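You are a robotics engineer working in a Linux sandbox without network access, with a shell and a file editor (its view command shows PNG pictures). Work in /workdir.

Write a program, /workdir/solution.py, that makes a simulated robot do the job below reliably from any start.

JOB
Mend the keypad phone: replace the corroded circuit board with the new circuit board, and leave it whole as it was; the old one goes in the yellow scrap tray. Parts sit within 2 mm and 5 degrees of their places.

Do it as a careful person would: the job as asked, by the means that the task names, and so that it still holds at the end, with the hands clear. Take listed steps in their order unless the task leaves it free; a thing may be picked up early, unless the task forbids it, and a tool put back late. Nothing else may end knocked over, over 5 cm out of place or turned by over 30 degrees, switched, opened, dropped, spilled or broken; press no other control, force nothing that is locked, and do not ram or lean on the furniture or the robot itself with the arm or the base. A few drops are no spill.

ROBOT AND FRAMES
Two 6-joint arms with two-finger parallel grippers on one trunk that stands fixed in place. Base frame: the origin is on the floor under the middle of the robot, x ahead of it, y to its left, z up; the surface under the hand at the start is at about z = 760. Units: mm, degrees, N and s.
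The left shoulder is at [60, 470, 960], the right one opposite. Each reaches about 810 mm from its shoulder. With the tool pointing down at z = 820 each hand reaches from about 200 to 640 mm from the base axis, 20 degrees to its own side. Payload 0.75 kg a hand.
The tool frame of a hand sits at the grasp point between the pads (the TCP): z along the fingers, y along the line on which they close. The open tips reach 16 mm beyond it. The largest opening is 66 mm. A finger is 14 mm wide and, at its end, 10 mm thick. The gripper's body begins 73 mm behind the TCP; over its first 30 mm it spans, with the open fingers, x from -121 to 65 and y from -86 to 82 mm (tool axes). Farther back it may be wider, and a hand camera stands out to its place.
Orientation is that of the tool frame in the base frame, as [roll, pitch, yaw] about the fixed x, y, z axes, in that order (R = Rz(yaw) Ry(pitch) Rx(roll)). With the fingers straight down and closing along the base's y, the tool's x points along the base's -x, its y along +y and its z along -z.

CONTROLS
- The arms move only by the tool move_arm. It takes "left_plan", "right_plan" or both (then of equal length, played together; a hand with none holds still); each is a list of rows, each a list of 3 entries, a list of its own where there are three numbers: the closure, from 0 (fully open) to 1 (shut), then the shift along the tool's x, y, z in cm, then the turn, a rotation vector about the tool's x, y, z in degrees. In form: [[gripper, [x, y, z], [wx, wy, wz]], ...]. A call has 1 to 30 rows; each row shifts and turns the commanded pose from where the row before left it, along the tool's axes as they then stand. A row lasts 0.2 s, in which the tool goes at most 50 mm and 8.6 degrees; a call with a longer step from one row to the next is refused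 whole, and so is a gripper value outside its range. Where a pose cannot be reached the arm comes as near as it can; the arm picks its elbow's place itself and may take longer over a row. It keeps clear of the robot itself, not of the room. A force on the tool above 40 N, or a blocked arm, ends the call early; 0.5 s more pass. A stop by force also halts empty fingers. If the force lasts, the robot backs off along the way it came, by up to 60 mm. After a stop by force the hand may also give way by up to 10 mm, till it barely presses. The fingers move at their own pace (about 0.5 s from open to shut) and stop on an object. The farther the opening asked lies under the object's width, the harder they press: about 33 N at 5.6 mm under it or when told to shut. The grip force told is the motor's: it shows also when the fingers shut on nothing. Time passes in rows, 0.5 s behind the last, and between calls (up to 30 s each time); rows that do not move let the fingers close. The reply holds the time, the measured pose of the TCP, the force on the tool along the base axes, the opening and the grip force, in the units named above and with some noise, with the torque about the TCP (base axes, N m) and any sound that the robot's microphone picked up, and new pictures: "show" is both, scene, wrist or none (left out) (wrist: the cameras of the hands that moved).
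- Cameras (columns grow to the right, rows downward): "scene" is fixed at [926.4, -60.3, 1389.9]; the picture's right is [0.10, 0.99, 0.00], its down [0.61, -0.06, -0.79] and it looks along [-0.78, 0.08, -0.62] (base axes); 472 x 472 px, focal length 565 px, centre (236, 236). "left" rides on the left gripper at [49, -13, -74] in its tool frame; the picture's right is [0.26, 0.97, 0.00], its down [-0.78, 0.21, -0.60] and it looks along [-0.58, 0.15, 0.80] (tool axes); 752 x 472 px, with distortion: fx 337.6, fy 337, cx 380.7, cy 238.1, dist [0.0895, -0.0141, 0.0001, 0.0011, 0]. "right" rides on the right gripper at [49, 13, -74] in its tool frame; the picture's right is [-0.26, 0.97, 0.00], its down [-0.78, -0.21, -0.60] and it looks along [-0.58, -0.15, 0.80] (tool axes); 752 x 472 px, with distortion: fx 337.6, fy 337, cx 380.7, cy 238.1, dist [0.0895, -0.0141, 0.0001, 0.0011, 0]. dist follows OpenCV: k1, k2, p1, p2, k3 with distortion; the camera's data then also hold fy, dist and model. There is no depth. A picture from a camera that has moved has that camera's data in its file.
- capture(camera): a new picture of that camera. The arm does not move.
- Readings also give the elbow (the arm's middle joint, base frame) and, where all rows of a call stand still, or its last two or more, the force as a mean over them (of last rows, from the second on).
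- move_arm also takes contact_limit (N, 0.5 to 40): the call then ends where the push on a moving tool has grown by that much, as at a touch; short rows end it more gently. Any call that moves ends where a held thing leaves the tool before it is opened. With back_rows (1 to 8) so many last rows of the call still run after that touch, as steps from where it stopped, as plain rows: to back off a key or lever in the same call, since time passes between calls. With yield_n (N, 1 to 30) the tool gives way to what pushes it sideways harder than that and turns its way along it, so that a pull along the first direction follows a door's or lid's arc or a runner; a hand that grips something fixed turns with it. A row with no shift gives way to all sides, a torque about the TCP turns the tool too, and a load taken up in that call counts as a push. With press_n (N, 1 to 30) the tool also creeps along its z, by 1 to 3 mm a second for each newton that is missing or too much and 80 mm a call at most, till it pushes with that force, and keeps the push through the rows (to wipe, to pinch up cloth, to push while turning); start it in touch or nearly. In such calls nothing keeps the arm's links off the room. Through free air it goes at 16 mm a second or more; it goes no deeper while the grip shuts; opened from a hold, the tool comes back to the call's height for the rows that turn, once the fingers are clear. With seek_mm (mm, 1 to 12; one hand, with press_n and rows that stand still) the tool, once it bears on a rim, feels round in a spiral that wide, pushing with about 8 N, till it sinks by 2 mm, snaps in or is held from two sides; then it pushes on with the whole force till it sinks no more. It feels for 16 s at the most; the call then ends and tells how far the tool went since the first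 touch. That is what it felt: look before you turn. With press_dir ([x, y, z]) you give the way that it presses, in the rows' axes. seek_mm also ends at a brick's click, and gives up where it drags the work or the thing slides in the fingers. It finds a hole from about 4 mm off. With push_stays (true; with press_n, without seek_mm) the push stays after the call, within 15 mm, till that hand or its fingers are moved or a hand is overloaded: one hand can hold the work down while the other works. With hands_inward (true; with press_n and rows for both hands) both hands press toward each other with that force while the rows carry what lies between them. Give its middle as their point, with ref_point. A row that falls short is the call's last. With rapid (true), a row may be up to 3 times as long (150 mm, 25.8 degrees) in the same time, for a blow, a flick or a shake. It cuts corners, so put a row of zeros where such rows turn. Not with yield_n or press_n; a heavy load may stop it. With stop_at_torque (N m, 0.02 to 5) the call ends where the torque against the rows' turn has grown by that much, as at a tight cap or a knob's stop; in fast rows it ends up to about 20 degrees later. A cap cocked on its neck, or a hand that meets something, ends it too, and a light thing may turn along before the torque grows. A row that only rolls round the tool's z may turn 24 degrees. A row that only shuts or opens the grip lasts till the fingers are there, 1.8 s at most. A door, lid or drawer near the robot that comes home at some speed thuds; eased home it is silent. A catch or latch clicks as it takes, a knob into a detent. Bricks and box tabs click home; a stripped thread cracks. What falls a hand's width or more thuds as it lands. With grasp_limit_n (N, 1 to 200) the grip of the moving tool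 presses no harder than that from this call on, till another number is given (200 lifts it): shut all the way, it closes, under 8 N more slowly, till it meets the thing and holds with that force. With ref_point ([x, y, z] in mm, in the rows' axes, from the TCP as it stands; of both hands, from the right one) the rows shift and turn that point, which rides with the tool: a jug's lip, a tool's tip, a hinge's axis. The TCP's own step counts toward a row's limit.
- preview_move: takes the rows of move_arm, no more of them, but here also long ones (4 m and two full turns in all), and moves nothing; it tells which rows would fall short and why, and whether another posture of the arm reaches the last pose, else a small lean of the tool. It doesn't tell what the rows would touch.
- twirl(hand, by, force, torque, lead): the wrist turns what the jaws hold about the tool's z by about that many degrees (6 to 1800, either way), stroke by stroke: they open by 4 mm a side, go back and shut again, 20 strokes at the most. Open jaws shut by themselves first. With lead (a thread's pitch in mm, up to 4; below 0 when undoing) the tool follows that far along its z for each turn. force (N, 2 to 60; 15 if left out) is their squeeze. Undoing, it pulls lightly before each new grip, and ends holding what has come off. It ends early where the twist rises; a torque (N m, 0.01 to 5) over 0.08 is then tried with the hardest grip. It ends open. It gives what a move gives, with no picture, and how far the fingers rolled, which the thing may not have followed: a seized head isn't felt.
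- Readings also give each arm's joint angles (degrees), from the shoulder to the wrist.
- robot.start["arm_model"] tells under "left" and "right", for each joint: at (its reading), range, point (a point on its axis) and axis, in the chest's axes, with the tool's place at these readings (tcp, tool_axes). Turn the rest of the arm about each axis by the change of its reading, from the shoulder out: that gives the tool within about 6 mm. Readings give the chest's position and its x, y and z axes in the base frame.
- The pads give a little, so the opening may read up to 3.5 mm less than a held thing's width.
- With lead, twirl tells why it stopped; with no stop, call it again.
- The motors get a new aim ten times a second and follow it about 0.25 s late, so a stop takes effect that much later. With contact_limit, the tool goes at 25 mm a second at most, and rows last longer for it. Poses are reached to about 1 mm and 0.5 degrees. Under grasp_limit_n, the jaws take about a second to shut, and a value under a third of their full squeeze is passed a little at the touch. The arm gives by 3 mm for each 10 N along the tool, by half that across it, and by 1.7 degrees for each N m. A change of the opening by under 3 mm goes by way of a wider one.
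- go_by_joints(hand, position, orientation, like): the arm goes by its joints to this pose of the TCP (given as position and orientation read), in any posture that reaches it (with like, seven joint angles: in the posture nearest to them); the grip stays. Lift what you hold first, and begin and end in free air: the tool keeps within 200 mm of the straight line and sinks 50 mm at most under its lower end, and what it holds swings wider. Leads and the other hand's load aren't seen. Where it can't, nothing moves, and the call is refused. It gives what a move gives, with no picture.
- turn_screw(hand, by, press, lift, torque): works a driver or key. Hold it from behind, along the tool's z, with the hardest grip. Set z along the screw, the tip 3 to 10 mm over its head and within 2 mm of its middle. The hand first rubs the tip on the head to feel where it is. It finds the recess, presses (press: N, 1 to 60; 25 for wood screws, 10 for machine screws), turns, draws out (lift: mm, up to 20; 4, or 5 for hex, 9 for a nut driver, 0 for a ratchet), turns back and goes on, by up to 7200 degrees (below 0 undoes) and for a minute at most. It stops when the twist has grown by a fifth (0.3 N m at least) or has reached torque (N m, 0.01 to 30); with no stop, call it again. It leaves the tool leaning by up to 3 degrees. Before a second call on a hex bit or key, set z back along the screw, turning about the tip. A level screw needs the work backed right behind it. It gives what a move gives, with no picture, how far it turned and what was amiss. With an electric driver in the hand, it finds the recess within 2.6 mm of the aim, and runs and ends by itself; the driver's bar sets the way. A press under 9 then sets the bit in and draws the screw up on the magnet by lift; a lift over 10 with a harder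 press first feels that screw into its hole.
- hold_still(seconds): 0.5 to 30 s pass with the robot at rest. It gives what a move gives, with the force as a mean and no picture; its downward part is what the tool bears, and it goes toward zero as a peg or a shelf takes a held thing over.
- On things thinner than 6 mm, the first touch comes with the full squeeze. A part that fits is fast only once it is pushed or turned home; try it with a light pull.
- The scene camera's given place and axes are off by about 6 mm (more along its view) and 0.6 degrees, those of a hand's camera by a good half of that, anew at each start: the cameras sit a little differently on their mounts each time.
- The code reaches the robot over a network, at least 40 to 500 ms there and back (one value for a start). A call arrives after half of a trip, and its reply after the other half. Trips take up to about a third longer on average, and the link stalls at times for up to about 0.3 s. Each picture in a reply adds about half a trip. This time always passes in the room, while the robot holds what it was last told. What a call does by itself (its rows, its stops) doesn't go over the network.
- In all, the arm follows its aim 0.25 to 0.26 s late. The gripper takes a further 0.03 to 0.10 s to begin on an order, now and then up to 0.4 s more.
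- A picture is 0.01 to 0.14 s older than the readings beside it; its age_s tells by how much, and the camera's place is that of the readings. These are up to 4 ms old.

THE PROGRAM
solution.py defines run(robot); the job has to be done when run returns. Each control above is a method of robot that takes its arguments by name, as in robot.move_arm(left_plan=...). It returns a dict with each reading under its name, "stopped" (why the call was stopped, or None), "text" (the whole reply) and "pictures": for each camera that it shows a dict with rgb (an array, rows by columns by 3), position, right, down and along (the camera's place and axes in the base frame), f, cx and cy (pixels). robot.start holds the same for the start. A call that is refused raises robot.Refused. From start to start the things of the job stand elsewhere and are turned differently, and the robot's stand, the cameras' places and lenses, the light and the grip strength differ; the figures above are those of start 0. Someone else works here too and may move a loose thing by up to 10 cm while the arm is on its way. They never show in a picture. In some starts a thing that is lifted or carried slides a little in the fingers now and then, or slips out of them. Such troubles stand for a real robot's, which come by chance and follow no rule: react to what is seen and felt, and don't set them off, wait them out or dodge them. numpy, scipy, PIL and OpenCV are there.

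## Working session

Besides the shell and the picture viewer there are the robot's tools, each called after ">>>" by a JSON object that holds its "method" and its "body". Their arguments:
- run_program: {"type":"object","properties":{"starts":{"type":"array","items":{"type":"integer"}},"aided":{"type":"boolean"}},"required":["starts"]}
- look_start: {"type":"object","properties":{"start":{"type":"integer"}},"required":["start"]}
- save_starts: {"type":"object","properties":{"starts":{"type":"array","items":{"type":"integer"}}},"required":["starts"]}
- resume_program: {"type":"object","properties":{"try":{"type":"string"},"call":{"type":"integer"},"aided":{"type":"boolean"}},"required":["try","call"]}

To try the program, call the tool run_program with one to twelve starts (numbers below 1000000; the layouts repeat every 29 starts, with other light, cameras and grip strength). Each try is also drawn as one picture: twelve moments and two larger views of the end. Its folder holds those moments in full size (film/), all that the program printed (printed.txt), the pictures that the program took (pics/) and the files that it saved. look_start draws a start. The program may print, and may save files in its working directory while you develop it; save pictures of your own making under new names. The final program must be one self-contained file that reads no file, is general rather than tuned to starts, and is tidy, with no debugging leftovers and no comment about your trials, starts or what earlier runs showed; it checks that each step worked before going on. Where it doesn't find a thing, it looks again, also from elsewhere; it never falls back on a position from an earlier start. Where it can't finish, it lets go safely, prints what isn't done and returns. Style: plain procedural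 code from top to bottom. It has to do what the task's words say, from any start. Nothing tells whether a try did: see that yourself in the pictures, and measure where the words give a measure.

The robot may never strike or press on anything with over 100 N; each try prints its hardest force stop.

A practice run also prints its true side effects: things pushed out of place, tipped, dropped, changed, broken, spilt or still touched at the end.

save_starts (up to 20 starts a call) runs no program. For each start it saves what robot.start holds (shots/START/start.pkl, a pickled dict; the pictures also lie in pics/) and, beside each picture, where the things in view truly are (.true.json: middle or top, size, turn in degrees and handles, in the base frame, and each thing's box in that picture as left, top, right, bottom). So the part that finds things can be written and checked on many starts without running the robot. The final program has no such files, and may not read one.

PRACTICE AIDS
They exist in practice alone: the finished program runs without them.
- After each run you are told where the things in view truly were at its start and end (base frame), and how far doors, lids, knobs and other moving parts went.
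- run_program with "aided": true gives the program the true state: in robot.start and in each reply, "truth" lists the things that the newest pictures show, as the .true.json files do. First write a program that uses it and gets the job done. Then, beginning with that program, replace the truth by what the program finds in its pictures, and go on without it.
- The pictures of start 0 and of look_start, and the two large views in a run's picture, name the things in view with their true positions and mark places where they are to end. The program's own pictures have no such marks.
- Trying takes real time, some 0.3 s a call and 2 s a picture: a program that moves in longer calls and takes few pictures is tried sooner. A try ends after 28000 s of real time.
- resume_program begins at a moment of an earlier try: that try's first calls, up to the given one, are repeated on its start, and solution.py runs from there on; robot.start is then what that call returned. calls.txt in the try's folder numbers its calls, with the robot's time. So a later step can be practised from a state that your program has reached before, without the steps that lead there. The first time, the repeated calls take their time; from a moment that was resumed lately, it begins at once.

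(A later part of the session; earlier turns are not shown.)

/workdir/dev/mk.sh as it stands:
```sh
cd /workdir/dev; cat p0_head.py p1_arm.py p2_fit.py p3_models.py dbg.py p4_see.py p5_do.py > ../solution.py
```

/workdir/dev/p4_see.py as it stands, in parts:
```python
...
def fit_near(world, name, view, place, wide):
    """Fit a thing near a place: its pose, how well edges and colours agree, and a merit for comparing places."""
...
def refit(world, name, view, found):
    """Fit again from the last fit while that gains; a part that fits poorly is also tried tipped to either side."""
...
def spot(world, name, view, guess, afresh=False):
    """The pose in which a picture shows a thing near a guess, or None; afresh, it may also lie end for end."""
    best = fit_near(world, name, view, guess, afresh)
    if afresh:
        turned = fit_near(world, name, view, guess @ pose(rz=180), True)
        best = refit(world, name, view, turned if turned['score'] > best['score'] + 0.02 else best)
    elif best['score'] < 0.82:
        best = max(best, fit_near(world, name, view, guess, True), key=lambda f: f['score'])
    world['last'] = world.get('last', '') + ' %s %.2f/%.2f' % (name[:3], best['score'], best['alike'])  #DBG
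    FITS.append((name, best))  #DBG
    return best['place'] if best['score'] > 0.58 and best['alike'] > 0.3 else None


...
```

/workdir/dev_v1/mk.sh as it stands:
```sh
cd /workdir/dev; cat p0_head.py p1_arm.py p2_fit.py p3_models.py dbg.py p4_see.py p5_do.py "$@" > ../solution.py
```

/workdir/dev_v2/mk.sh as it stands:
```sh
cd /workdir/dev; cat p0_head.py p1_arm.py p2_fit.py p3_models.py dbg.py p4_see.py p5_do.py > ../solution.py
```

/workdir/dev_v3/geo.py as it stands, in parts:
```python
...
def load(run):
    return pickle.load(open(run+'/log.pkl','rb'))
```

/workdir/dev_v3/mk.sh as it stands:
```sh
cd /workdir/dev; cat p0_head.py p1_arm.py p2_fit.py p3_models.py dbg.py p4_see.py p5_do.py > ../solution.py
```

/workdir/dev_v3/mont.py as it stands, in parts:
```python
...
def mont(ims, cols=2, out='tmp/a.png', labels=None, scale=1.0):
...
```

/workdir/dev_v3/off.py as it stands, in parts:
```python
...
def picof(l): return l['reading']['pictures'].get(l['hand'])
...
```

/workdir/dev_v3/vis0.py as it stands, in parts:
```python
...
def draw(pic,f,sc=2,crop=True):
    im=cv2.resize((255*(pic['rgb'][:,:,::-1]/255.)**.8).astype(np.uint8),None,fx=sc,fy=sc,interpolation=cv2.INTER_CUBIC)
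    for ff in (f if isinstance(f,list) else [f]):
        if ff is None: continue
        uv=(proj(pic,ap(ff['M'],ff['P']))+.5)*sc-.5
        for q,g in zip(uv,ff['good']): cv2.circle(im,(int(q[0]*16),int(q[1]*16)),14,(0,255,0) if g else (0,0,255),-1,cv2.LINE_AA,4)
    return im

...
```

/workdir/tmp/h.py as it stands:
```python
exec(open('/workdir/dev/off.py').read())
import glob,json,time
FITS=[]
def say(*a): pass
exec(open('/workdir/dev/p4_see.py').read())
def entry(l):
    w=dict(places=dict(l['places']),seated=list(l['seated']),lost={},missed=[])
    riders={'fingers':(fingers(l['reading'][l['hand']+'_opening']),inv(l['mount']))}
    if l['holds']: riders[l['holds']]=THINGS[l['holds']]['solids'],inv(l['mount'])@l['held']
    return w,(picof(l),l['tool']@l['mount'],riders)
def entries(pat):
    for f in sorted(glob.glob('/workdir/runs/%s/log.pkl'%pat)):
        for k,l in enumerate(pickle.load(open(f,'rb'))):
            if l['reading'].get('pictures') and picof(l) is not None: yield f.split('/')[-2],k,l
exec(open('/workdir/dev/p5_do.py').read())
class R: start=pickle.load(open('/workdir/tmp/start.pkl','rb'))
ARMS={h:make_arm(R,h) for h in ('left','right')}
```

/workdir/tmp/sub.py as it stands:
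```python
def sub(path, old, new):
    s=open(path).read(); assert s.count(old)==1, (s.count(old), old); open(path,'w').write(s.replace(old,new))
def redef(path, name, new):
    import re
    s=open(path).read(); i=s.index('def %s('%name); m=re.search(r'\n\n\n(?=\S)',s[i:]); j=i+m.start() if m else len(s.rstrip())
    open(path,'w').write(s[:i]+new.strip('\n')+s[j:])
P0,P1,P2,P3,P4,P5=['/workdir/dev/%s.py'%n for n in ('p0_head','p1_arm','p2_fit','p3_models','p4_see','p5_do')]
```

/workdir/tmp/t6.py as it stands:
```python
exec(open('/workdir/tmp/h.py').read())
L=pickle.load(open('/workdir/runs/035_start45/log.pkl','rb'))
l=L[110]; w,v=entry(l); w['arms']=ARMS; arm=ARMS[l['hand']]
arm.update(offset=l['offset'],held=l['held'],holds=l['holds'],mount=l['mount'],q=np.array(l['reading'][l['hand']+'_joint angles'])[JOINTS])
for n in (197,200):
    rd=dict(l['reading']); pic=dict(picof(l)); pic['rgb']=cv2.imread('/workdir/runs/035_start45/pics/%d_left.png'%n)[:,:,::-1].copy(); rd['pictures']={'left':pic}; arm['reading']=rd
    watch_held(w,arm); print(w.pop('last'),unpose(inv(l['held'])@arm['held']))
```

```bash
cd /workdir; cat > tmp/ed.py <<'EOF'
exec(open('/workdir/tmp/sub.py').read())
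sub(P4,'''        best = max(best, fit_near(world, name, view, guess, True), key=lambda f: f['score'])
''','''        wide = fit_near(world, name, view, guess, True)
        if wide['score'] > max(best['score'] + 0.1, 0.45):
            wide = refit(world, name, view, wide)
        best = max(best, wide, key=lambda f: f['score'])
''')
EOF
python tmp/ed.py; sh dev/mk.sh; python tmp/t6.py
```

```text
 cov 0.19/0.31 cov 0.89/0.78 [-9.67 -1.63 -7.96 -7.93 26.32 -2.61]
 cov 0.91/0.88 [-7.06 -0.44 -8.22 -4.01 18.61  0.43]
```

>>> {"method": "run_program", "body": {"starts": [45,38,48,49,50,51]}}

```text
start 45: the program ran to its end; ended at 204 s after 44 calls; force stops 0; side effects: none; picture: runs/036_start45/film.png
truly, at the start (base frame, mm): new circuit board middle [436.0, 197.0, 770.0], turned 12.0 degrees; inner frame middle [450.0, 50.0, 792.0], turned -90.0 degrees; blue back cover middle [450.0, 50.0, 798.0], turned -90.0 degrees; yellow scrap tray top [450.0, -115.0, 764.0], turned -90.0 degrees; yellow scrap tray middle [450.0, -115.0, 771.0], turned -90.0 degrees; keypad phone holder middle [450.0, 50.0, 774.0], turned -90.0 degrees; board rest middle [492.0, 196.0, 765.0], turned -66.0 degrees; charging plug middle [523.0, -280.0, 763.0], turned -90.0 degrees; charging cable middle [491.0, -363.0, 763.0]; spare battery middle [665.0, -75.0, 763.0], turned -90.0 degrees; spare battery middle [665.0, -140.0, 763.0], turned -90.0 degrees; phone with a flat battery middle [650.0, -210.0, 764.0], turned 90.0 degrees; spare battery middle [665.0, -10.0, 763.0], turned -90.0 degrees
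truly, at the end (base frame, mm): new circuit board middle [436.0, 197.0, 770.0], turned 12.0 degrees; keypad phone battery middle [434.0, 50.0, 797.0], turned -90.0 degrees; inner frame middle [450.0, 50.0, 792.0], turned -90.0 degrees; blue back cover middle [447.0, 51.0, 802.0], turned -5.0 degrees; yellow scrap tray top [450.0, -115.0, 764.0], turned -90.0 degrees; charging cable middle [491.0, -363.0, 763.0]; charging plug middle [523.0, -280.0, 763.0], turned -90.0 degrees; board rest middle [492.0, 196.0, 765.0], turned -66.0 degrees; yellow scrap tray middle [450.0, -115.0, 771.0], turned -90.0 degrees; keypad phone holder middle [450.0, 50.0, 774.0], turned -90.0 degrees; bench charger middle [590.0, -510.0, 777.0], turned -90.0 degrees
the left hand was stopped: stopped in row 15 (left hand): the held thing left the tool; the commanded pose is now the measured one
the holder is not where it was
, in run
    transfer(world, name, 'aside')
    ~~~~~~~~^^^^^^^^^^^^^^^^^^^^^^
  File "solution.py", line 1320, in transfer
    find_all(world, ['holder'] + ['tray'] * (target == 'tray'))
    ~~~~~~~~^^^^^^^^^^^^^^^^^^^^^^^^^^^^^^^^^^^^^^^^^^^^^^^^^^^
  File "solution.py", line 872, in find_all
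    find(world, name)
    ~~~~^^^^^^^^^^^^^
  File "solution.py", line 858, in find
    say('find', name, over is not None and point, world.pop('last'), None if found['place'] is None else unpose(found['place']))  #DBG
                                                  ~~~~~~~~~^^^^^^^^
KeyError: 'last'

Not done: open the phone; put the old board in the tray; fit the new board and close the phone

start 38: the program ran to its end; ended at 606 s after 198 calls; force stops 0; side effects: none; picture: runs/036_start38/film.png
truly, at the start (base frame, mm): new circuit board middle [375.0, 188.0, 763.0], turned 92.0 degrees; inner frame middle [450.0, -50.0, 792.0], turned -90.0 degrees; blue back cover middle [450.0, -50.0, 798.0], turned -90.0 degrees; yellow scrap tray top [450.0, -215.0, 764.0], turned -90.0 degrees; board rest middle [450.0, 95.0, 765.0], turned -90.0 degrees; keypad phone holder middle [450.0, -50.0, 774.0], turned -90.0 degrees; yellow scrap tray middle [450.0, -215.0, 771.0], turned -90.0 degrees; spare battery middle [665.0, -110.0, 763.0], turned -90.0 degrees; spare battery middle [665.0, -175.0, 763.0], turned -90.0 degrees; charging cable middle [491.0, -463.0, 763.0]
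truly, at the end (base frame, mm): new circuit board middle [450.0, -50.0, 789.0], turned -90.0 degrees; inner frame middle [450.0, -50.0, 792.0], turned -90.0 degrees; blue back cover middle [450.0, -50.0, 798.0], turned -90.0 degrees; corroded circuit board middle [452.0, -216.0, 767.0], turned -90.0 degrees; yellow scrap tray top [450.0, -215.0, 764.0], turned -90.0 degrees; yellow scrap tray middle [450.0, -215.0, 771.0], turned -90.0 degrees; charging plug middle [523.0, -380.0, 763.0], turned -90.0 degrees; charging cable middle [491.0, -463.0, 763.0]; board rest middle [450.0, 95.0, 765.0], turned -90.0 degrees; keypad phone holder middle [450.0, -50.0, 774.0], turned -90.0 degrees; phone with a flat battery middle [650.0, -310.0, 764.0], turned 90.0 degrees
truly, parts that move: warming plate key slides from 0 (shut) to 2 (open) mm: -0 at the start, -0 to -0 on the way, -0 at the end
The phone is mended and the old board is in the tray.

start 48: the program ran to its end; ended at 618 s after 216 calls; force stops 0; side effects: none; picture: runs/036_start48/film.png
truly, at the start (base frame, mm): new circuit board middle [524.0, 162.0, 768.0], turned -73.0 degrees; inner frame middle [450.0, 50.0, 792.0], turned -90.0 degrees; blue back cover middle [450.0, 50.0, 798.0], turned -90.0 degrees; yellow scrap tray top [450.0, -115.0, 764.0], turned -90.0 degrees; board rest middle [430.0, 183.0, 765.0], turned -103.0 degrees; keypad phone holder middle [450.0, 50.0, 774.0], turned -90.0 degrees; yellow scrap tray middle [450.0, -115.0, 771.0], turned -90.0 degrees; charging plug middle [523.0, -280.0, 763.0], turned -90.0 degrees
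truly, at the end (base frame, mm): inner frame middle [450.0, 50.0, 792.0], turned -90.0 degrees; blue back cover middle [450.0, 50.0, 798.0], turned -90.0 degrees; corroded circuit board middle [448.0, -115.0, 767.0], turned -90.0 degrees; yellow scrap tray top [450.0, -115.0, 764.0], turned -90.0 degrees; board rest middle [430.0, 183.0, 765.0], turned -103.0 degrees; charging cable middle [491.0, -363.0, 763.0]; charging plug middle [523.0, -280.0, 763.0], turned -90.0 degrees; yellow scrap tray middle [450.0, -115.0, 771.0], turned -90.0 degrees; keypad phone holder middle [450.0, 50.0, 774.0], turned -90.0 degrees; bench charger middle [590.0, -510.0, 777.0], turned -90.0 degrees
truly, parts that move: short tweezers leg turns from 0 (shut) to 3 (open) degrees: -0 at the start, -0 to -0 on the way, -0 at the end
The phone is mended and the old board is in the tray.

start 49: the program ran to its end; ended at 612 s after 201 calls; force stops 0; side effects: none; picture: runs/036_start49/film.png
truly, at the start (base frame, mm): new circuit board middle [463.0, 180.0, 769.0], turned 19.0 degrees; inner frame middle [450.0, -50.0, 792.0], turned -90.0 degrees; blue back cover middle [450.0, -50.0, 798.0], turned -90.0 degrees; yellow scrap tray top [450.0, -215.0, 764.0], turned -90.0 degrees; board rest middle [525.0, 133.0, 765.0], turned -99.0 degrees; keypad phone holder middle [450.0, -50.0, 774.0], turned -90.0 degrees; yellow scrap tray middle [450.0, -215.0, 771.0], turned -90.0 degrees; spare battery middle [665.0, -110.0, 763.0], turned -90.0 degrees; charging plug middle [523.0, -380.0, 763.0], turned -90.0 degrees
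truly, at the end (base frame, mm): new circuit board middle [450.0, -50.0, 789.0], turned -90.0 degrees; inner frame middle [450.0, -50.0, 792.0], turned -90.0 degrees; blue back cover middle [450.0, -50.0, 798.0], turned -90.0 degrees; corroded circuit board middle [450.0, -214.0, 767.0], turned -90.0 degrees; yellow scrap tray top [450.0, -215.0, 764.0], turned -90.0 degrees; yellow scrap tray middle [450.0, -215.0, 771.0], turned -90.0 degrees; charging cable middle [491.0, -463.0, 763.0]; charging plug middle [523.0, -380.0, 763.0], turned -90.0 degrees; board rest middle [525.0, 133.0, 765.0], turned -99.0 degrees; keypad phone holder middle [450.0, -50.0, 774.0], turned -90.0 degrees; phone with a flat battery middle [650.0, -310.0, 764.0], turned 90.0 degrees
truly, parts that move: warming plate key slides from 0 (shut) to 2 (open) mm: -0 at the start, -0 to -0 on the way, -0 at the end
the right hand was stopped: stopped in row 5 (right hand): the held thing left the tool; the commanded pose is now the measured one
The phone is mended and the old board is in the tray.

start 50: the program ran to its end; ended at 958 s after 334 calls; force stops 0; side effects: none; picture: runs/036_start50/film.png
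truly, at the start (base frame, mm): new circuit board middle [397.0, 169.0, 765.0], turned -161.0 degrees; inner frame middle [450.0, -50.0, 792.0], turned -90.0 degrees; blue back cover middle [450.0, -50.0, 798.0], turned -90.0 degrees; yellow scrap tray top [450.0, -215.0, 764.0], turned -90.0 degrees; board rest middle [450.0, 95.0, 765.0], turned -90.0 degrees; keypad phone holder middle [450.0, -50.0, 774.0], turned -90.0 degrees; yellow scrap tray middle [450.0, -215.0, 771.0], turned -90.0 degrees; charging plug middle [523.0, -380.0, 763.0], turned -90.0 degrees; charging cable middle [491.0, -463.0, 763.0]; phone with a flat battery middle [650.0, -310.0, 764.0], turned 90.0 degrees; spare battery middle [665.0, -240.0, 763.0], turned -90.0 degrees; spare battery middle [665.0, -175.0, 763.0], turned -90.0 degrees; spare battery middle [665.0, -110.0, 763.0], turned -90.0 degrees
truly, at the end (base frame, mm): new circuit board middle [450.0, -49.0, 789.0], turned -90.0 degrees; inner frame middle [450.0, -49.0, 792.0], turned -90.0 degrees; blue back cover middle [450.0, -49.0, 798.0], turned -90.0 degrees; corroded circuit board middle [451.0, -214.0, 767.0], turned -90.0 degrees; yellow scrap tray top [450.0, -216.0, 764.0], turned -90.0 degrees; yellow scrap tray middle [450.0, -216.0, 771.0], turned -90.0 degrees; charging plug middle [523.0, -380.0, 763.0], turned -89.0 degrees; charging cable middle [490.0, -464.0, 763.0]; board rest middle [450.0, 95.0, 765.0], turned -90.0 degrees; keypad phone holder middle [450.0, -49.0, 774.0], turned -90.0 degrees; phone with a flat battery middle [650.0, -310.0, 764.0], turned 90.0 degrees
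truly, parts that move: warming plate key slides from 0 (shut) to 2 (open) mm: -0 at the start, -0 to -0 on the way, -0 at the end
The phone is mended and the old board is in the tray.

start 51: the program ran to its end; ended at 798 s after 265 calls; force stops 0; side effects: none; picture: runs/036_start51/film.png
truly, at the start (base frame, mm): new circuit board middle [453.0, 107.0, 771.0], turned -142.0 degrees; inner frame middle [450.0, -50.0, 792.0], turned -90.0 degrees; blue back cover middle [450.0, -50.0, 798.0], turned -90.0 degrees; yellow scrap tray top [450.0, -215.0, 764.0], turned -90.0 degrees; board rest middle [481.0, 134.0, 765.0], turned -89.0 degrees; keypad phone holder middle [450.0, -50.0, 774.0], turned -90.0 degrees; yellow scrap tray middle [450.0, -215.0, 771.0], turned -90.0 degrees; charging plug middle [523.0, -380.0, 763.0], turned -90.0 degrees
truly, at the end (base frame, mm): new circuit board middle [449.0, -52.0, 789.0], turned -89.0 degrees; inner frame middle [449.0, -52.0, 791.0], turned -89.0 degrees; blue back cover middle [450.0, -51.0, 798.0], turned -89.0 degrees; corroded circuit board middle [450.0, -212.0, 767.0], turned -91.0 degrees; yellow scrap tray top [450.0, -214.0, 764.0], turned -91.0 degrees; yellow scrap tray middle [450.0, -214.0, 771.0], turned -91.0 degrees; charging cable middle [491.0, -463.0, 763.0]; charging plug middle [523.0, -380.0, 763.0], turned -90.0 degrees; board rest middle [480.0, 134.0, 765.0], turned -89.0 degrees; keypad phone holder middle [450.0, -51.0, 774.0], turned -89.0 degrees; phone with a flat battery middle [650.0, -310.0, 764.0], turned 90.0 degrees
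truly, parts that move: warming plate key slides from 0 (shut) to 2 (open) mm: -0 at the start, -0 to -0 on the way, -0 at the end
the right hand was stopped: stopped in row 15 (right hand): the held thing left the tool; the commanded pose is now the measured one
the battery is not where it was
the right hand was stopped: stopped in row 9 (right hand): the held thing left the tool; the commanded pose is now the measured one
The phone is mended and the old board is in the tray.
```

```bash
cd /workdir; cut -c1-200 runs/036_start45/trace.txt | sed -n 6,40p; echo; grep -c . runs/036_start50/trace.txt; grep -n "PLAN\|check\|spot" runs/036_start50/trace.txt | cut -c1-170
```

```text
PLAN cover aside left 0 0 table 6.0 short 0.0
  0   44 l adjust [420.2  97.7 925.3   6.7  -2.1 -51.7] F [-2.  1. -1.] o 66.1   res m1.16 0.91/0.86 hol 0.85/0.92 hol 0.85/0.92 [ 2.2 -0.7  2.2 -6.8 -1.4 -2.3]
  1   49 l adjust [427.8  86.  870.7  -0.7   0.  -46.6] F [-3.  3. -1.] o 66.1   hol 0.87/0.89 hol 0.87/0.89 [ 1.7 -1.3  3.  -6.2 -2.4 -3.3]
  2   57 l survey [ 292.2  253.2 1002.4   -0.1   -0.5  -43. ] F [ 0.  0. -1.] o 66.1   
  3   66 l survey [ 356.   345.3 1003.5   -0.3   -0.2  -22.3] F [-1.  1. -1.] o 66.1   
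  4   75 l look   [-37.4   2.   79.6   0.8   0.9   0.1] F [-2.  3. -2.] o 66.1   hol 0.96/0.86 cover moved 0 slope 0.0
  5   79 l take24 [-0.1  0.3 21.8  0.3  0.1  0.1] F [ 0.  1. -1.] o 66.1   hol 0.95/0.86 
  6   81 l take0  [ 0.3 -0.5 -2.8  0.3  0.2  0. ] F [-2.  2. -1.] o 66.1   hol 0.95/0.81 
  7   83 l take0  [ 0.4 -0.7  1.  -0.1 -0.2  0. ] F [-1.  0. -1.] o 66.1   hol 0.95/0.82 
    heard: pop 85
  8   85 l grip   [449.7  58.8 815.1  -0.3  -0.1   0.1] F [-1.  0.  0.] o 52.5   
  9   88 l lift   [450.3  58.3 831.1  -0.4  -0.2   0.1] F [ 4. -4.  1.] o 52.5   cov 0.91/0.83 [ 1.1  0.1  0.9  0.  -0.   0.2]
spot [447.5 325. ] 0.0
!!! the left hand was stopped: stopped in row 15 (left hand): the held thing left the tool; the commanded pose is now the measured one
 10  100 l survey [ 410.   101.1 1001.     0.1   -0.3  -46.4] F [-3.  3. -2.] o 66.0   
find cover [448.8  59.8]  cov m0.96 0.86/0.89 [445.4  61.4 797.1   4.9   3.   84.6]
find cover False  cov m0.95 0.87/0.85 [446.6  60.  799.7   8.    5.3  84. ]
 11  113 l survey [ 325.7  105.3 1000.3    0.    -0.5  -53.8] F [ 0.  1. -1.] o 66.0   
find cover [358.8  59.8]  cov m0.87 0.81/0.79 [444.2  63.4 795.2   5.4   5.1  84.2]
 12  122 l survey [456.8 114.3 990.5  -2.   -5.4 -41.8] F [0. 0. 0.] o 66.0   
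find cover [518.8  59.8]  cov m0.87 0.78/0.89 [444.7  61.8 798.2   5.5   3.8  84.5]
 13  128 l survey [ 404.1  203.4 1001.    -0.2   -0.2  -37.6] F [-1.  0. -2.] o 66.0   
find cover [448.8 169.8]  cov m0.74 0.59/0.56 [427.7  99.8 803.2  -3.7  -2.7  -0.1]
 14  140 r unseen [409.5   2.3 919.8   3.7  -7.5  53.6] F [-4. -5. -2.] o 65.9   hol 0.52/0.50 hol m0.67 0.52/0.50 
 15  148 r adjust [391.6 -24.1 976.4   3.5  -8.6  51.6] F [-2. -2. -2.] o 65.9   hol 0.61/0.52 hol 0.61/0.52 [ 0.1  3.2 -5.3 -0.8  4.7  2.1]
 16  153 r unseen [417.1  13.6 860.9   5.4 -10.9  53.5] F [-1. -2.  0.] o 65.9   hol 0.44/0.41 hol m0.39 0.33/0.24 
 17  158 r unseen [409.4   6.  885.8   5.6 -10.9  53.5] F [3. 4. 1.] o 65.9   hol 0.50/0.46 hol m0.63 0.50/0.46 
!!! the holder is not where it was
 18  178 l survey [409.7 101.6 993.9   0.2   0.6 -46.3] F [ 2. -1.  0.] o 66.0   hol 0.50/0.46 hol m0.63 0.50/0.46 
find holder [448.7  59.7]  hol m0.62 0.55/0.49 [450.3  59.7 758.2  -0.2   0.3  -0.1]
find holder False  hol m0.69 0.63/0.50 [450.2  59.2 761.8   0.7  -0.2  -0.2]
 19  185 l survey [ 411.1  100.1 1001.1   -0.1   -0.2  -46.3] F [-2.  2. -1.] o 66.0   
find holder [449.1  59.3]  hol m0.64 0.57/0.48 [450.1  59.4 758.5  -0.3   0.3  -0.1]
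 20  190 l survey [ 325.5  104.3 1000.3   -0.1   -0.7  -53.8] F [ 0.  0. -1.] o 66.0   
find holder [358.7  59.7]  hol m0.67 0.61/0.50 [447.9  62.5 757.6  -0.1   0.5  -0.2]

308
6:PLAN cover aside right 0 0 table 6.1 short 0.0
18:spot [ 442.5 -312.5] 0.0
25:PLAN battery aside right 0 0 table 5.2 short 0.0
33:spot [ 475. -430.] 0.0
41:PLAN frame aside right 0 0 table 5.4 short 0.0
48:spot [ 435. -515.] -29.999999999999996
57:PLAN old board tray right -12 0 direct 1.6 short 0.0
72:PLAN new board seat left -12 0 table 5.0 short 0.0
82:spot [330.   17.5] 90.0
88:PLAN new board seat right -20 0 direct 1.4 short 0.0
102: 84  374 r check  [ 0.4  0.  -1.1  0.4 -0.9  0.5] F [2. 4. 0.] o 47.7   hol 0.95/0.78 new board 0.6 [-0.4 -0.1 -1.9 -2.1]
103:PLAN frame seat right -18 0 direct 0.0 short 0.0
123:102  423 r check  [-0.7 -0.2  0.4  0.2  0.3 -0.1] F [2. 2. 0.] o 62.9   hol 0.94/0.85 frame 0.8 [0.  0.2 0.8 0.6]
129:107  449 r check  [-0.2  0.1  0.4  0.1  0.3  0. ] F [1. 2. 0.] o 63.2   hol 0.93/0.85 frame 0.2 [0.1 0.2 0.8 0.6]
130:PLAN battery seat right 0 0 direct 0.0 short 0.0
145:122  489 r check  [ 0.3 -0.2 -0.1  0.   0.   0.1] F [ 1.  0. -1.] o 49.7   hol 0.92/0.86 battery 0.4 [-0.1 -0.1 -0.1 -0.1]
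146:PLAN cover seat right -18 0 direct 0.0 short 0.0
160:136  530 r check  [-1.7  0.   2.1  0.6 -0.7  0.1] F [3. 4. 1.] o 64.2   hol 0.94/0.77 cover 1.7 [2.6 3.2 1.7 1.1]
161:PLAN cover seat right -18 0 direct 1.1 short 0.0
172:147  554 r check  [-1.5  0.3  2.   0.4 -0.8 -0.2] F [3. 4. 1.] o 64.1   hol 0.94/0.78 cover 1.7 [2.6 3.  1.5 1. ]
173:PLAN cover seat right -18 0 direct 1.1 short 0.0
186:160  583 r check  [-1.4  0.1  2.1  0.5 -0.8  0.2] F [-1. -2. -2.] o 64.4   hol 0.94/0.76 cover 1.5 [2.7 3.2 1.4 1. ]
187:PLAN cover aside right 0 0 table 5.4 short 0.0
194:spot [ 442.5 -550. ] 0.0
204:176  650 r check  [ 0.4 -0.2 -0.2 -0.2  0.2  0. ] F [-2. -2. -1.] o 50.1   hol 0.93/0.81 battery 0.4 [-0.3 -0.4 -0.2 -0. ]
205:PLAN cover seat right -18 0 direct 0.0 short 0.0
222:193  698 r check  [ 0.  -0.3  1.8  0.1  0.  -0.2] F [3. 3. 0.] o 64.5   hol 0.93/0.75 cover 0.5 [1.7 1.8 1.8 1.7]
228:198  724 r check  [-1.5  0.1  1.   0.5 -0.9 -0.1] F [4. 4. 0.] o 64.4   hol 0.94/0.77 cover 1.5 [ 1.6  2.1  0.3 -0.2]
229:PLAN cover seat right -18 0 direct 1.1 short 0.0
243:211  753 r check  [-1.2  0.1  2.1  0.6 -0.9  0.2] F [3. 3. 0.] o 64.1   hol 0.93/0.76 cover 1.3 [2.8 3.3 1.5 0.9]
244:PLAN cover seat right -18 0 direct 1.1 short 0.0
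254:221  775 r check  [ 0.   0.1  1.8  0.  -0.1  0. ] F [2. 2. 0.] o 64.6   hol 0.94/0.78 cover 0.1 [1.8 1.9 1.7 1.7]
260:226  805 r check  [-1.4  0.1  0.9  0.3 -0.9  0.1] F [ 2.  1. -1.] o 64.1   hol 0.94/0.77 cover 1.5 [ 1.6  1.9  0.1 -0.2]
261:PLAN cover aside right 0 0 table 5.4 short 0.0
270:spot [ 442.5 -550. ] 0.0
280:243  872 r check  [ 0.4  0.1 -0.1  0.1  0.2 -0.1] F [-2. -2.  0.] o 50.2   hol 0.93/0.80 battery 0.4 [-0.3 -0.2 -0.  -0.1]
281:PLAN cover seat right -18 0 direct 0.0 short 0.0
301:262  924 r check  [-0.1  0.1  0.6  0.   0.   0.2] F [2. 2. 1.] o 64.3   hol 0.94/0.77 cover 0.3 [0.5 0.6 0.6 0.5]
306:267  947 r check  [-0.1  0.1  0.5 -0.1  0.   0.2] F [0. 0. 0.] o 64.6   hol 0.94/0.77 cover 0.3 [0.6 0.6 0.5 0.5]
```

```bash
cd /workdir; sed -n '146,160p;222,228p' runs/036_start50/trace.txt | cut -c1-170; cat > tmp/t7.py <<'EOF'
exec(open('/workdir/tmp/h.py').read())
L=pickle.load(open('/workdir/runs/036_start50/log.pkl','rb'))
ims=[]
for k in (192,197):
    f=[f for n,f in L[k]['fits']][-1:]
    im=draw(picof(L[k]),f,sc=4); ims.append(im[150:1450,1050:1950])
mont(ims,2,scale=0.8)
EOF
python tmp/t7.py
```

```text
PLAN cover seat right -18 0 direct 0.0 short 0.0
123  494 r look   [-38.9   1.3  87.8   0.3  -0.8   0.1] F [-1.  0. -1.] o 63.7   cov 0.94/0.83 tra 0.75/0.42 cov 0.94/0.83 cover moved 3 slope 0.7
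124  496 r take26 [-1.8  1.2 25.8  0.4  0.5  0.1] F [ 0.  0. -1.] o 63.7   cov 0.94/0.79 
125  499 r take0  [1.3 1.8 2.1 0.7 0.1 0.1] F [-1. -1.  0.] o 63.7   cov 0.92/0.73 
126  500 r take0  [-0.1 -0.4  0.7  0.2  0.1 -0.3] F [0. 0. 0.] o 63.7   cov 0.90/0.71 
127  502 r grip   [ 428.  -310.7  781.2    0.5   -0.1   -0.6] F [0. 0. 0.] o 52.5   
128  504 r lift   [ 426.9 -310.9  796.9    0.5    0.    -0.7] F [-2.  0.  0.] o 52.5   cov 0.91/0.73 [-0.2 -0.2  0.5  0.3  0.1 -0.4]
129  509 r carry  [2.5 1.5 1.3 0.  0.4 0.1] F [-2.  0. -1.] o 52.5   cov 0.82/0.85 [-19.   -0.1  18.7   0.4  -0.3  -0.2]
130  511 r carry  [ 0.   0.2 -1.4 -0.5 -0.1 -0.1] F [ 1.  0. -1.] o 52.5   cov 0.72/0.78 [-19.1  -0.3  19.    1.1   0.   -0.3]
131  514 r carry  [-1.5 -0.7 -2.   0.2  0.7 -0.1] F [-2. -1.  0.] o 52.5   cov 0.71/0.82 [-19.2  -0.3  19.1   1.   -0.3  -0.3]
132  519 r carry  [ 1.1  0.3 -0.6  0.6 -0.7 -0.2] F [3. 3. 0.] o 52.5   cov 0.81/0.73 [-18.1  -0.1  18.8   0.3   0.2  -0.3]
133  522 r seat8  [ 0.6 -1.   3.7 -0.4  0.   0.1] F [-3. -3.  0.] o 52.5   hol 0.81/0.54 cov 0.90/0.76 hol 0.88/0.70 
134  524 r seat3  [0.5 0.3 3.5 0.  0.  0. ] F [1. 2. 0.] o 52.5   cov 0.90/0.77 hol 0.88/0.70 
135  530 r look   [-31.9   1.   57.   -0.6   0.8  -0.1] F [3. 4. 1.] o 64.2   cov 0.90/0.81 cover moved 3 slope 1.0
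136  530 r check  [-1.7  0.   2.1  0.6 -0.7  0.1] F [3. 4. 1.] o 64.2   hol 0.94/0.77 cover 1.7 [2.6 3.2 1.7 1.1]
193  698 r check  [ 0.  -0.3  1.8  0.1  0.  -0.2] F [3. 3. 0.] o 64.5   hol 0.93/0.75 cover 0.5 [1.7 1.8 1.8 1.7]
    heard: snap 704
194  704 r press  [-0.4  0.2 -1.3 -0.2  0.2 -0.3] F [-3. -2.  1.] o 26.4 stopped in row 9 (  
195  711 r press  [-0.2 -1.  -1.4 -0.1  0.1 -0.2] F [1. 0. 3.] o 26.4 stopped in row 8 (  
196  720 r press  [-0.7  0.5  0.3 -0.4  0.3  0.4] F [-5. -4. -1.] o 26.3 stopped in row 2 (  
197  724 r look   [-33.9   1.   58.2  -0.2   0.6  -0.1] F [4. 4. 0.] o 64.4   cov 0.90/0.81 cover moved 2 slope 1.0
198  724 r check  [-1.5  0.1  1.   0.5 -0.9 -0.1] F [4. 4. 0.] o 64.4   hol 0.94/0.77 cover 1.5 [ 1.6  2.1  0.3 -0.2]
```

View /workdir/tmp/a.png

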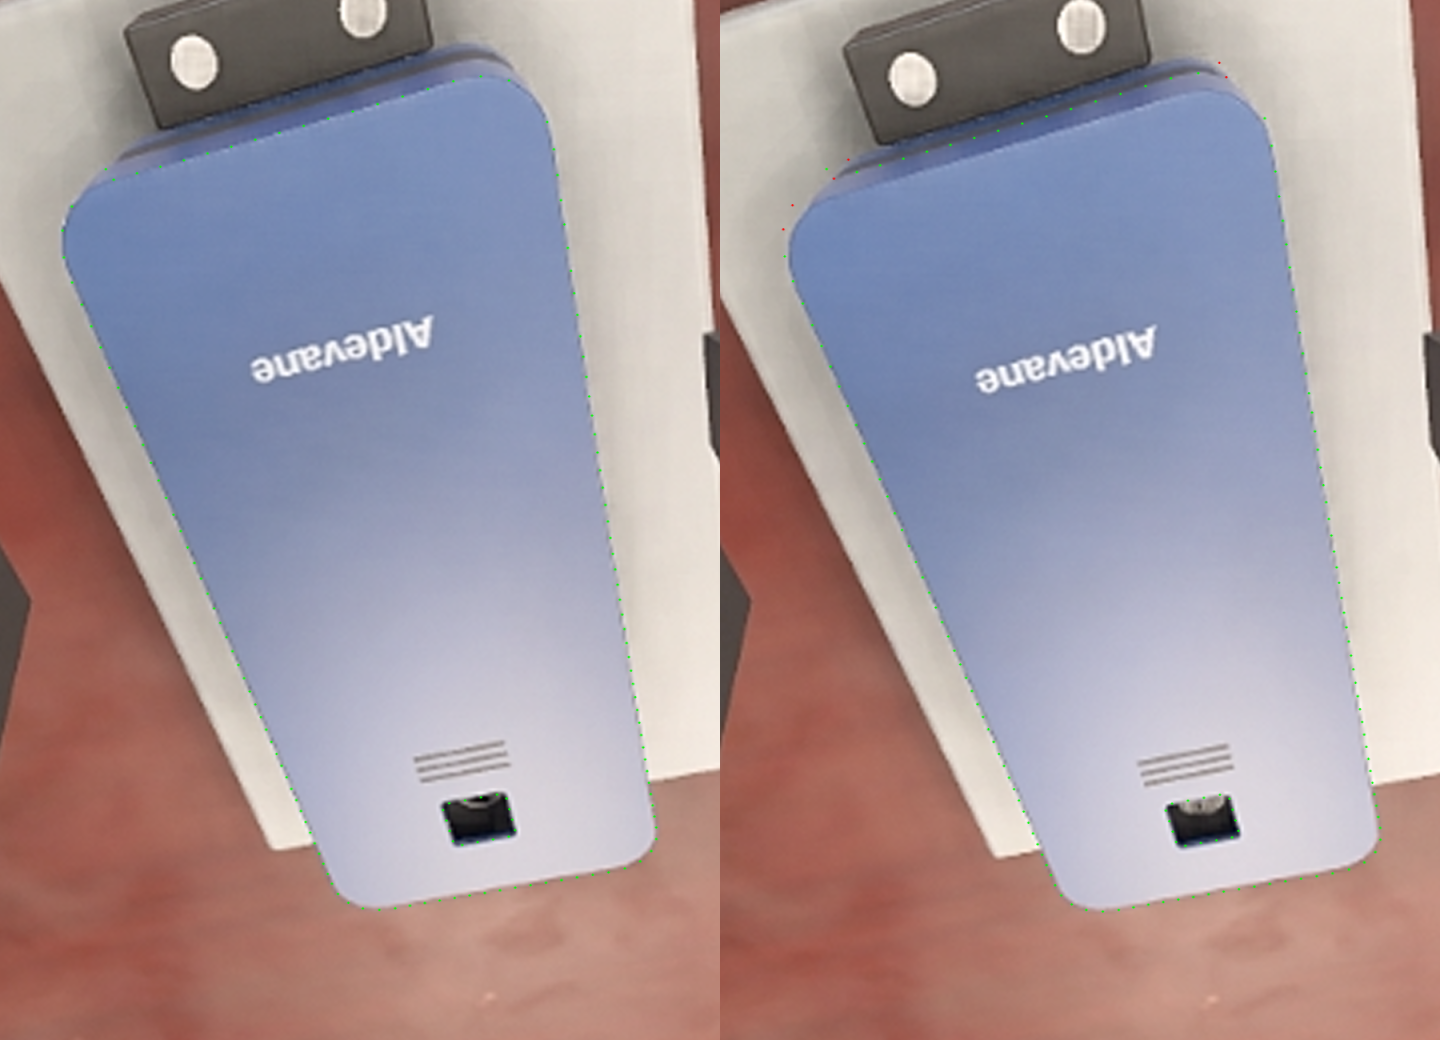

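```bash
cd /workdir; wc -l dev/*.py solution.py; cat dev/mk.sh; cat dev/p0_head.py dev/p1_arm.py
```

```text
    33 dev/base.py
    25 dev/dbg.py
    28 dev/e1.py
    25 dev/e10.py
    26 dev/e11.py
    17 dev/e12.py
    31 dev/e13.py
    38 dev/e14.py
    22 dev/e2.py
    22 dev/e3.py
    19 dev/e4.py
    46 dev/e5.py
    19 dev/e6.py
    44 dev/e7.py
    26 dev/e8.py
    36 dev/e9.py
    44 dev/geo.py
    18 dev/kin.py
    38 dev/models.py
    14 dev/mont.py
    37 dev/off.py
    69 dev/p0_head.py
   181 dev/p1_arm.py
   230 dev/p2_fit.py
    49 dev/p3_models.py
   318 dev/p4_see.py
   526 dev/p5_do.py
   160 dev/vis0.py
    56 dev/x1.py
    37 dev/x2.py
  1398 solution.py
  3632 total
cd /workdir/dev; cat p0_head.py p1_arm.py p2_fit.py p3_models.py dbg.py p4_see.py p5_do.py > ../solution.py
from itertools import product

import cv2
import numpy as np
from numpy.linalg import inv, norm
from scipy.ndimage import gaussian_filter1d, maximum_filter, maximum_filter1d
from scipy.spatial import ConvexHull

TABLE = 760.0
TIP = 17.9
OPEN = 66.0
FINGER = 10.0


class Trouble(Exception):
    """A step did not work."""


# ---------------------------------------------------------------- poses (4 x 4, mm and degrees)

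def pose(x=0.0, y=0.0, z=0.0, rx=0.0, ry=0.0, rz=0.0):
    m = np.eye(4)
    m[:3, :3] = cv2.Rodrigues(np.radians([rx, ry, rz]))[0]
    m[:3, 3] = x, y, z
    return m


def unpose(m):
    r = m[:3, :3]
    axis = np.array([r[2, 1] - r[1, 2], r[0, 2] - r[2, 0], r[1, 0] - r[0, 1]]) / 2
    cos = (np.trace(r) - 1) / 2
    if cos < -0.9:
        return np.r_[m[:3, 3], np.degrees(cv2.Rodrigues(np.ascontiguousarray(r))[0].ravel())]
    return np.r_[m[:3, 3], axis * np.degrees(np.arctan2(norm(axis), cos)) / max(norm(axis), 1e-12)]


def apply(m, points):
    return np.asarray(points, float) @ m[:3, :3].T + m[:3, 3]


def heading(m):
    return np.degrees(np.arctan2(m[1, 0], m[0, 0]))


def slope(m):
    return np.degrees(np.arccos(np.clip(m[2, 2], -1, 1)))


def wrap(angle):
    return (angle + 180) % 360 - 180


def shifted(m, x=0.0, y=0.0, z=0.0):
    return pose(x, y, z) @ m


def level(m, z):
    return pose(m[0, 3], m[1, 3], z, rz=heading(m))


def apart(a, b):
    return norm(a[:2, 3] - b[:2, 3])


def between(a, b, share):
    return a @ pose(*(unpose(inv(a) @ b) * share))


DOWN = pose(ry=180)


# ---------------------------------------------------------------- arms

JOINTS = [0, 1, 3, 4, 5, 6]
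WRIST = 165
MOUNT = {'left': pose(48.55, -12.86, -73.33, -31.16, -24.01, 72.44),
         'right': pose(48.55, 12.86, -73.33, -25.66, -33.36, 100.8)}
SAG = np.array([0, -0.75, 0.1, 0, -0.15, 0])
FRICTION = np.array([0.12, 1.2, 0.33, 0.15, 0.28, 0.15])
FINE_LEAD = np.array([0.1, 0.7, 0.3, 0.0, 0.1, 0.5])


def make_arm(robot, hand):
    start, model = robot.start, robot.start['arm_model'][hand]
    chest = pose(*start['chest position'])
    chest[:3, :3] = np.array(start['chest axes']).T
    tool = pose(*model['tcp'])
    tool[:3, :3] = model['tool_axes']
    u, _, vt = np.linalg.svd(tool[:3, :3].T)
    tool[:3, :3] = u @ vt
    axes = np.array(model['axis'])[JOINTS] @ chest[:3, :3].T
    q = np.array(start[hand + '_joint angles'])[JOINTS]
    return dict(robot=robot, hand=hand, side=1 if hand == 'left' else -1, reading=start,
                axes=axes / norm(axes, axis=1)[:, None], points=apply(chest, np.array(model['point'])[JOINTS]),
                at=np.array(model['at'])[JOINTS], range=np.array(model['range'])[JOINTS], tool=chest @ tool,
                q=q, aim=q.copy(), offset=np.zeros(6), grip=0.0, mount=MOUNT[hand], holds=None, held=None, heard='',
                has_bearings=False)


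def forward(arm, q):
    """The tool's pose at these joint angles, and its change per degree of each joint."""
    m, axes, points = np.eye(4), [], []
    for axis, point, angle in zip(arm['axes'], arm['points'], q - arm['at']):
        axes.append(m[:3, :3] @ axis)
        points.append(apply(m, point))
        turn = pose(0, 0, 0, *(axis * angle))
        turn[:3, 3] = point - turn[:3, :3] @ point
        m = m @ turn
    m = m @ arm['tool']
    return m, np.c_[np.radians(np.cross(axes, m[:3, 3] - np.array(points))), axes].T


def inverse(arm, goal, q=None, least_bend=12.0):
    """Joint angles for a pose, or None if it is out of reach."""
    q = np.array([50.0, 30, 80, 0, 70, 0]) if q is None else q.copy()
    for _ in range(60):
        m, jac = forward(arm, q)
        error = np.r_[goal[:3, 3] - m[:3, 3], m[:3, :3] @ unpose(inv(m) @ goal)[3:]]
        if norm(error) < 0.005:
            q[5] = wrap(q[5])
            inside = (q > arm['range'][:, 0] + 3).all() and (q < arm['range'][:, 1] - 3).all()
            return q if inside and q[2] > least_bend else None
        step = np.linalg.solve(jac.T @ jac + 1e-4 * np.eye(6), jac.T @ error)
        q += step * min(1, 15 / np.abs(step[:5]).max())
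        q[2] = max(q[2], 3)
    return None


def tool(arm):
    """Best estimate of where the tool truly is."""
    return forward(arm, arm['q'] + arm['offset'])[0]


def opening(arm):
    return arm['reading'][arm['hand'] + '_opening']


def force(arm):
    reading, hand = arm['reading'], arm['hand']
    return np.array(reading.get(hand + '_mean force', reading[hand + '_ft_force']))


def take_reading(arm, reading):
    arm['reading'] = reading
    arm['heard'] += reading.get('heard', '')
    arm['q'] = np.array(reading[arm['hand'] + '_joint angles'])[JOINTS]
    return reading


def send(arm, aims, show=False, **options):
    """Send joint aims as rows of tool steps."""
    rows, last = [], forward(arm, arm['aim'])[0]
    for aim in aims:
        goal = forward(arm, aim)[0]
        step = unpose(inv(last) @ goal)
        count = int(max(norm(step[:3]) / 48, norm(step[3:]) / 8.3)) + 1
        for k in range(count):
            step = unpose(inv(last) @ goal) / (count - k)
            rows.append([arm['grip'], (step[:3] / 10).tolist(), step[3:].tolist()])
            last = last @ pose(*step)
    arm['aim'] = aims[-1].copy()
    for k in range(0, len(rows), 30):
        picture = 'wrist' if show and k + 30 >= len(rows) else 'none'
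        plan = {arm['hand'] + '_plan': rows[k:k + 30]}
        reading = take_reading(arm, arm['robot'].move_arm(show=picture, **plan, **options))
        if reading['stopped']:
            arm['aim'] = arm['q'] + SAG
            break
    return reading


def dead_band(arm, q):
    """Half the play that friction gives each joint; the shoulder's grows with the reach."""
    reach = norm(forward(arm, q)[0][:2, 3] - arm['points'][0, :2])
    return FRICTION * [1, 0.25 + reach / 690, 1, 1, 1, 1]


def move(arm, *goals, pace=30.0, show=False, free=True, **options):
    """Go through the goals in straight lines, leading each joint by its dead band; then centre the aims."""
    last, path = tool(arm), [arm['q'] + arm['offset']]
    for goal in goals:
        begin, end = path[-1], inverse(arm, goal)
        if end is None:
            raise Trouble('the %s hand cannot reach %s' % (arm['hand'], goal[:3, 3].round()))
        turn = max(norm(unpose(inv(last) @ goal)[3:]), abs(end[5] - begin[5] - end[0] + begin[0]))
        count = int(max(norm(goal[:3, 3] - last[:3, 3]) / pace, turn / min(7.0, pace / 3))) + 1
        leans = [pose(rz=-heading(m)) @ m for m in (last, goal)]
        for share in np.arange(1, count + 1) / count:
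            q = begin + share * (end - begin)
            via = pose(rz=heading(forward(arm, q)[0])) @ between(*leans, share)
            via[:3, 3] = last[:3, 3] + share * (goal[:3, 3] - last[:3, 3])
            straight = inverse(arm, via, q)
            path.append(q if straight is None else straight)
        last = goal
    path = np.array(path) - arm['offset']
    sweep = np.ptp(path, axis=0) * norm(forward(arm, path[-1])[1], axis=0)
    lead = FINE_LEAD + (1 - FINE_LEAD) * ((sweep - 1.5) / 2.5).clip(0, 1)
    way, aims = np.zeros(6), []
    for k in range(1, len(path)):
        ahead = path[min(k + 2, len(path) - 1)] - path[k - 1]
        way = np.where(np.abs(ahead) > 0.06, np.sign(ahead), way)
        aims.append(path[k] + SAG + lead * way * dead_band(arm, path[k]))
    reading = send(arm, aims + aims[-1:] * 2 + [path[-1] + SAG], show, **options)
    if reading['stopped'] and 'contact_limit' not in options:
        raise Trouble('the %s hand was stopped: %s' % (arm['hand'], reading['stopped']))
    if free and not reading['stopped']:
        far = norm(tool(arm)[:3, 3] - last[:3, 3]) > 3.5
        arm['aim'] -= (path[-1] - arm['q']) * (0.7 if far else 0.3)
    return reading


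def set_grip(arm, gap, show=False):
    arm['grip'] = float(np.clip(1 - gap / OPEN, 0, 1))
    return send(arm, [arm['aim']] * 3, show)


def touch_down(arm, goal, push):
    """Go straight down onto something that is expected at the goal, and on again after a stop in the air."""
    for _ in range(3):
        move(arm, shifted(goal, z=-16), pace=2.5, free=False, contact_limit=push)
        if force(arm)[2] > 2.5 or tool(arm)[2, 3] < goal[2, 3] - 1:
            return


def reach(arm, goal):
    """Distance from the shoulder to the wrist."""
    return norm(apply(goal, [0, 0, -200]) - arm['points'][1])


def can_work(arm, goal):
    if not 250 < reach(arm, goal) < 590 or reach(arm, shifted(goal, z=45)) > 592:
        return False
    q = inverse(arm, goal, least_bend=28)
    return q is not None and abs(q[5]) < WRIST


def pulled_in(arm, goal):
    """The pose, moved level toward the shoulder as far as the arm needs it."""
    inward = (arm['points'][1, :2] - goal[:2, 3]) / norm(arm['points'][1, :2] - goal[:2, 3])
    for _ in range(150):
        if reach(arm, goal) < 592:
            break
        goal = shifted(goal, *(4 * inward))
    return goal


def travel(arm, goal, height, show=False):
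    """Go up to a height over the table, across, and down to the goal."""
    over = [pulled_in(arm, shifted(m, z=TABLE + height - m[2, 3])) for m in (tool(arm), goal) if m[2, 3] < TABLE + height - 3]
    move(arm, *over, goal, show=show)
```

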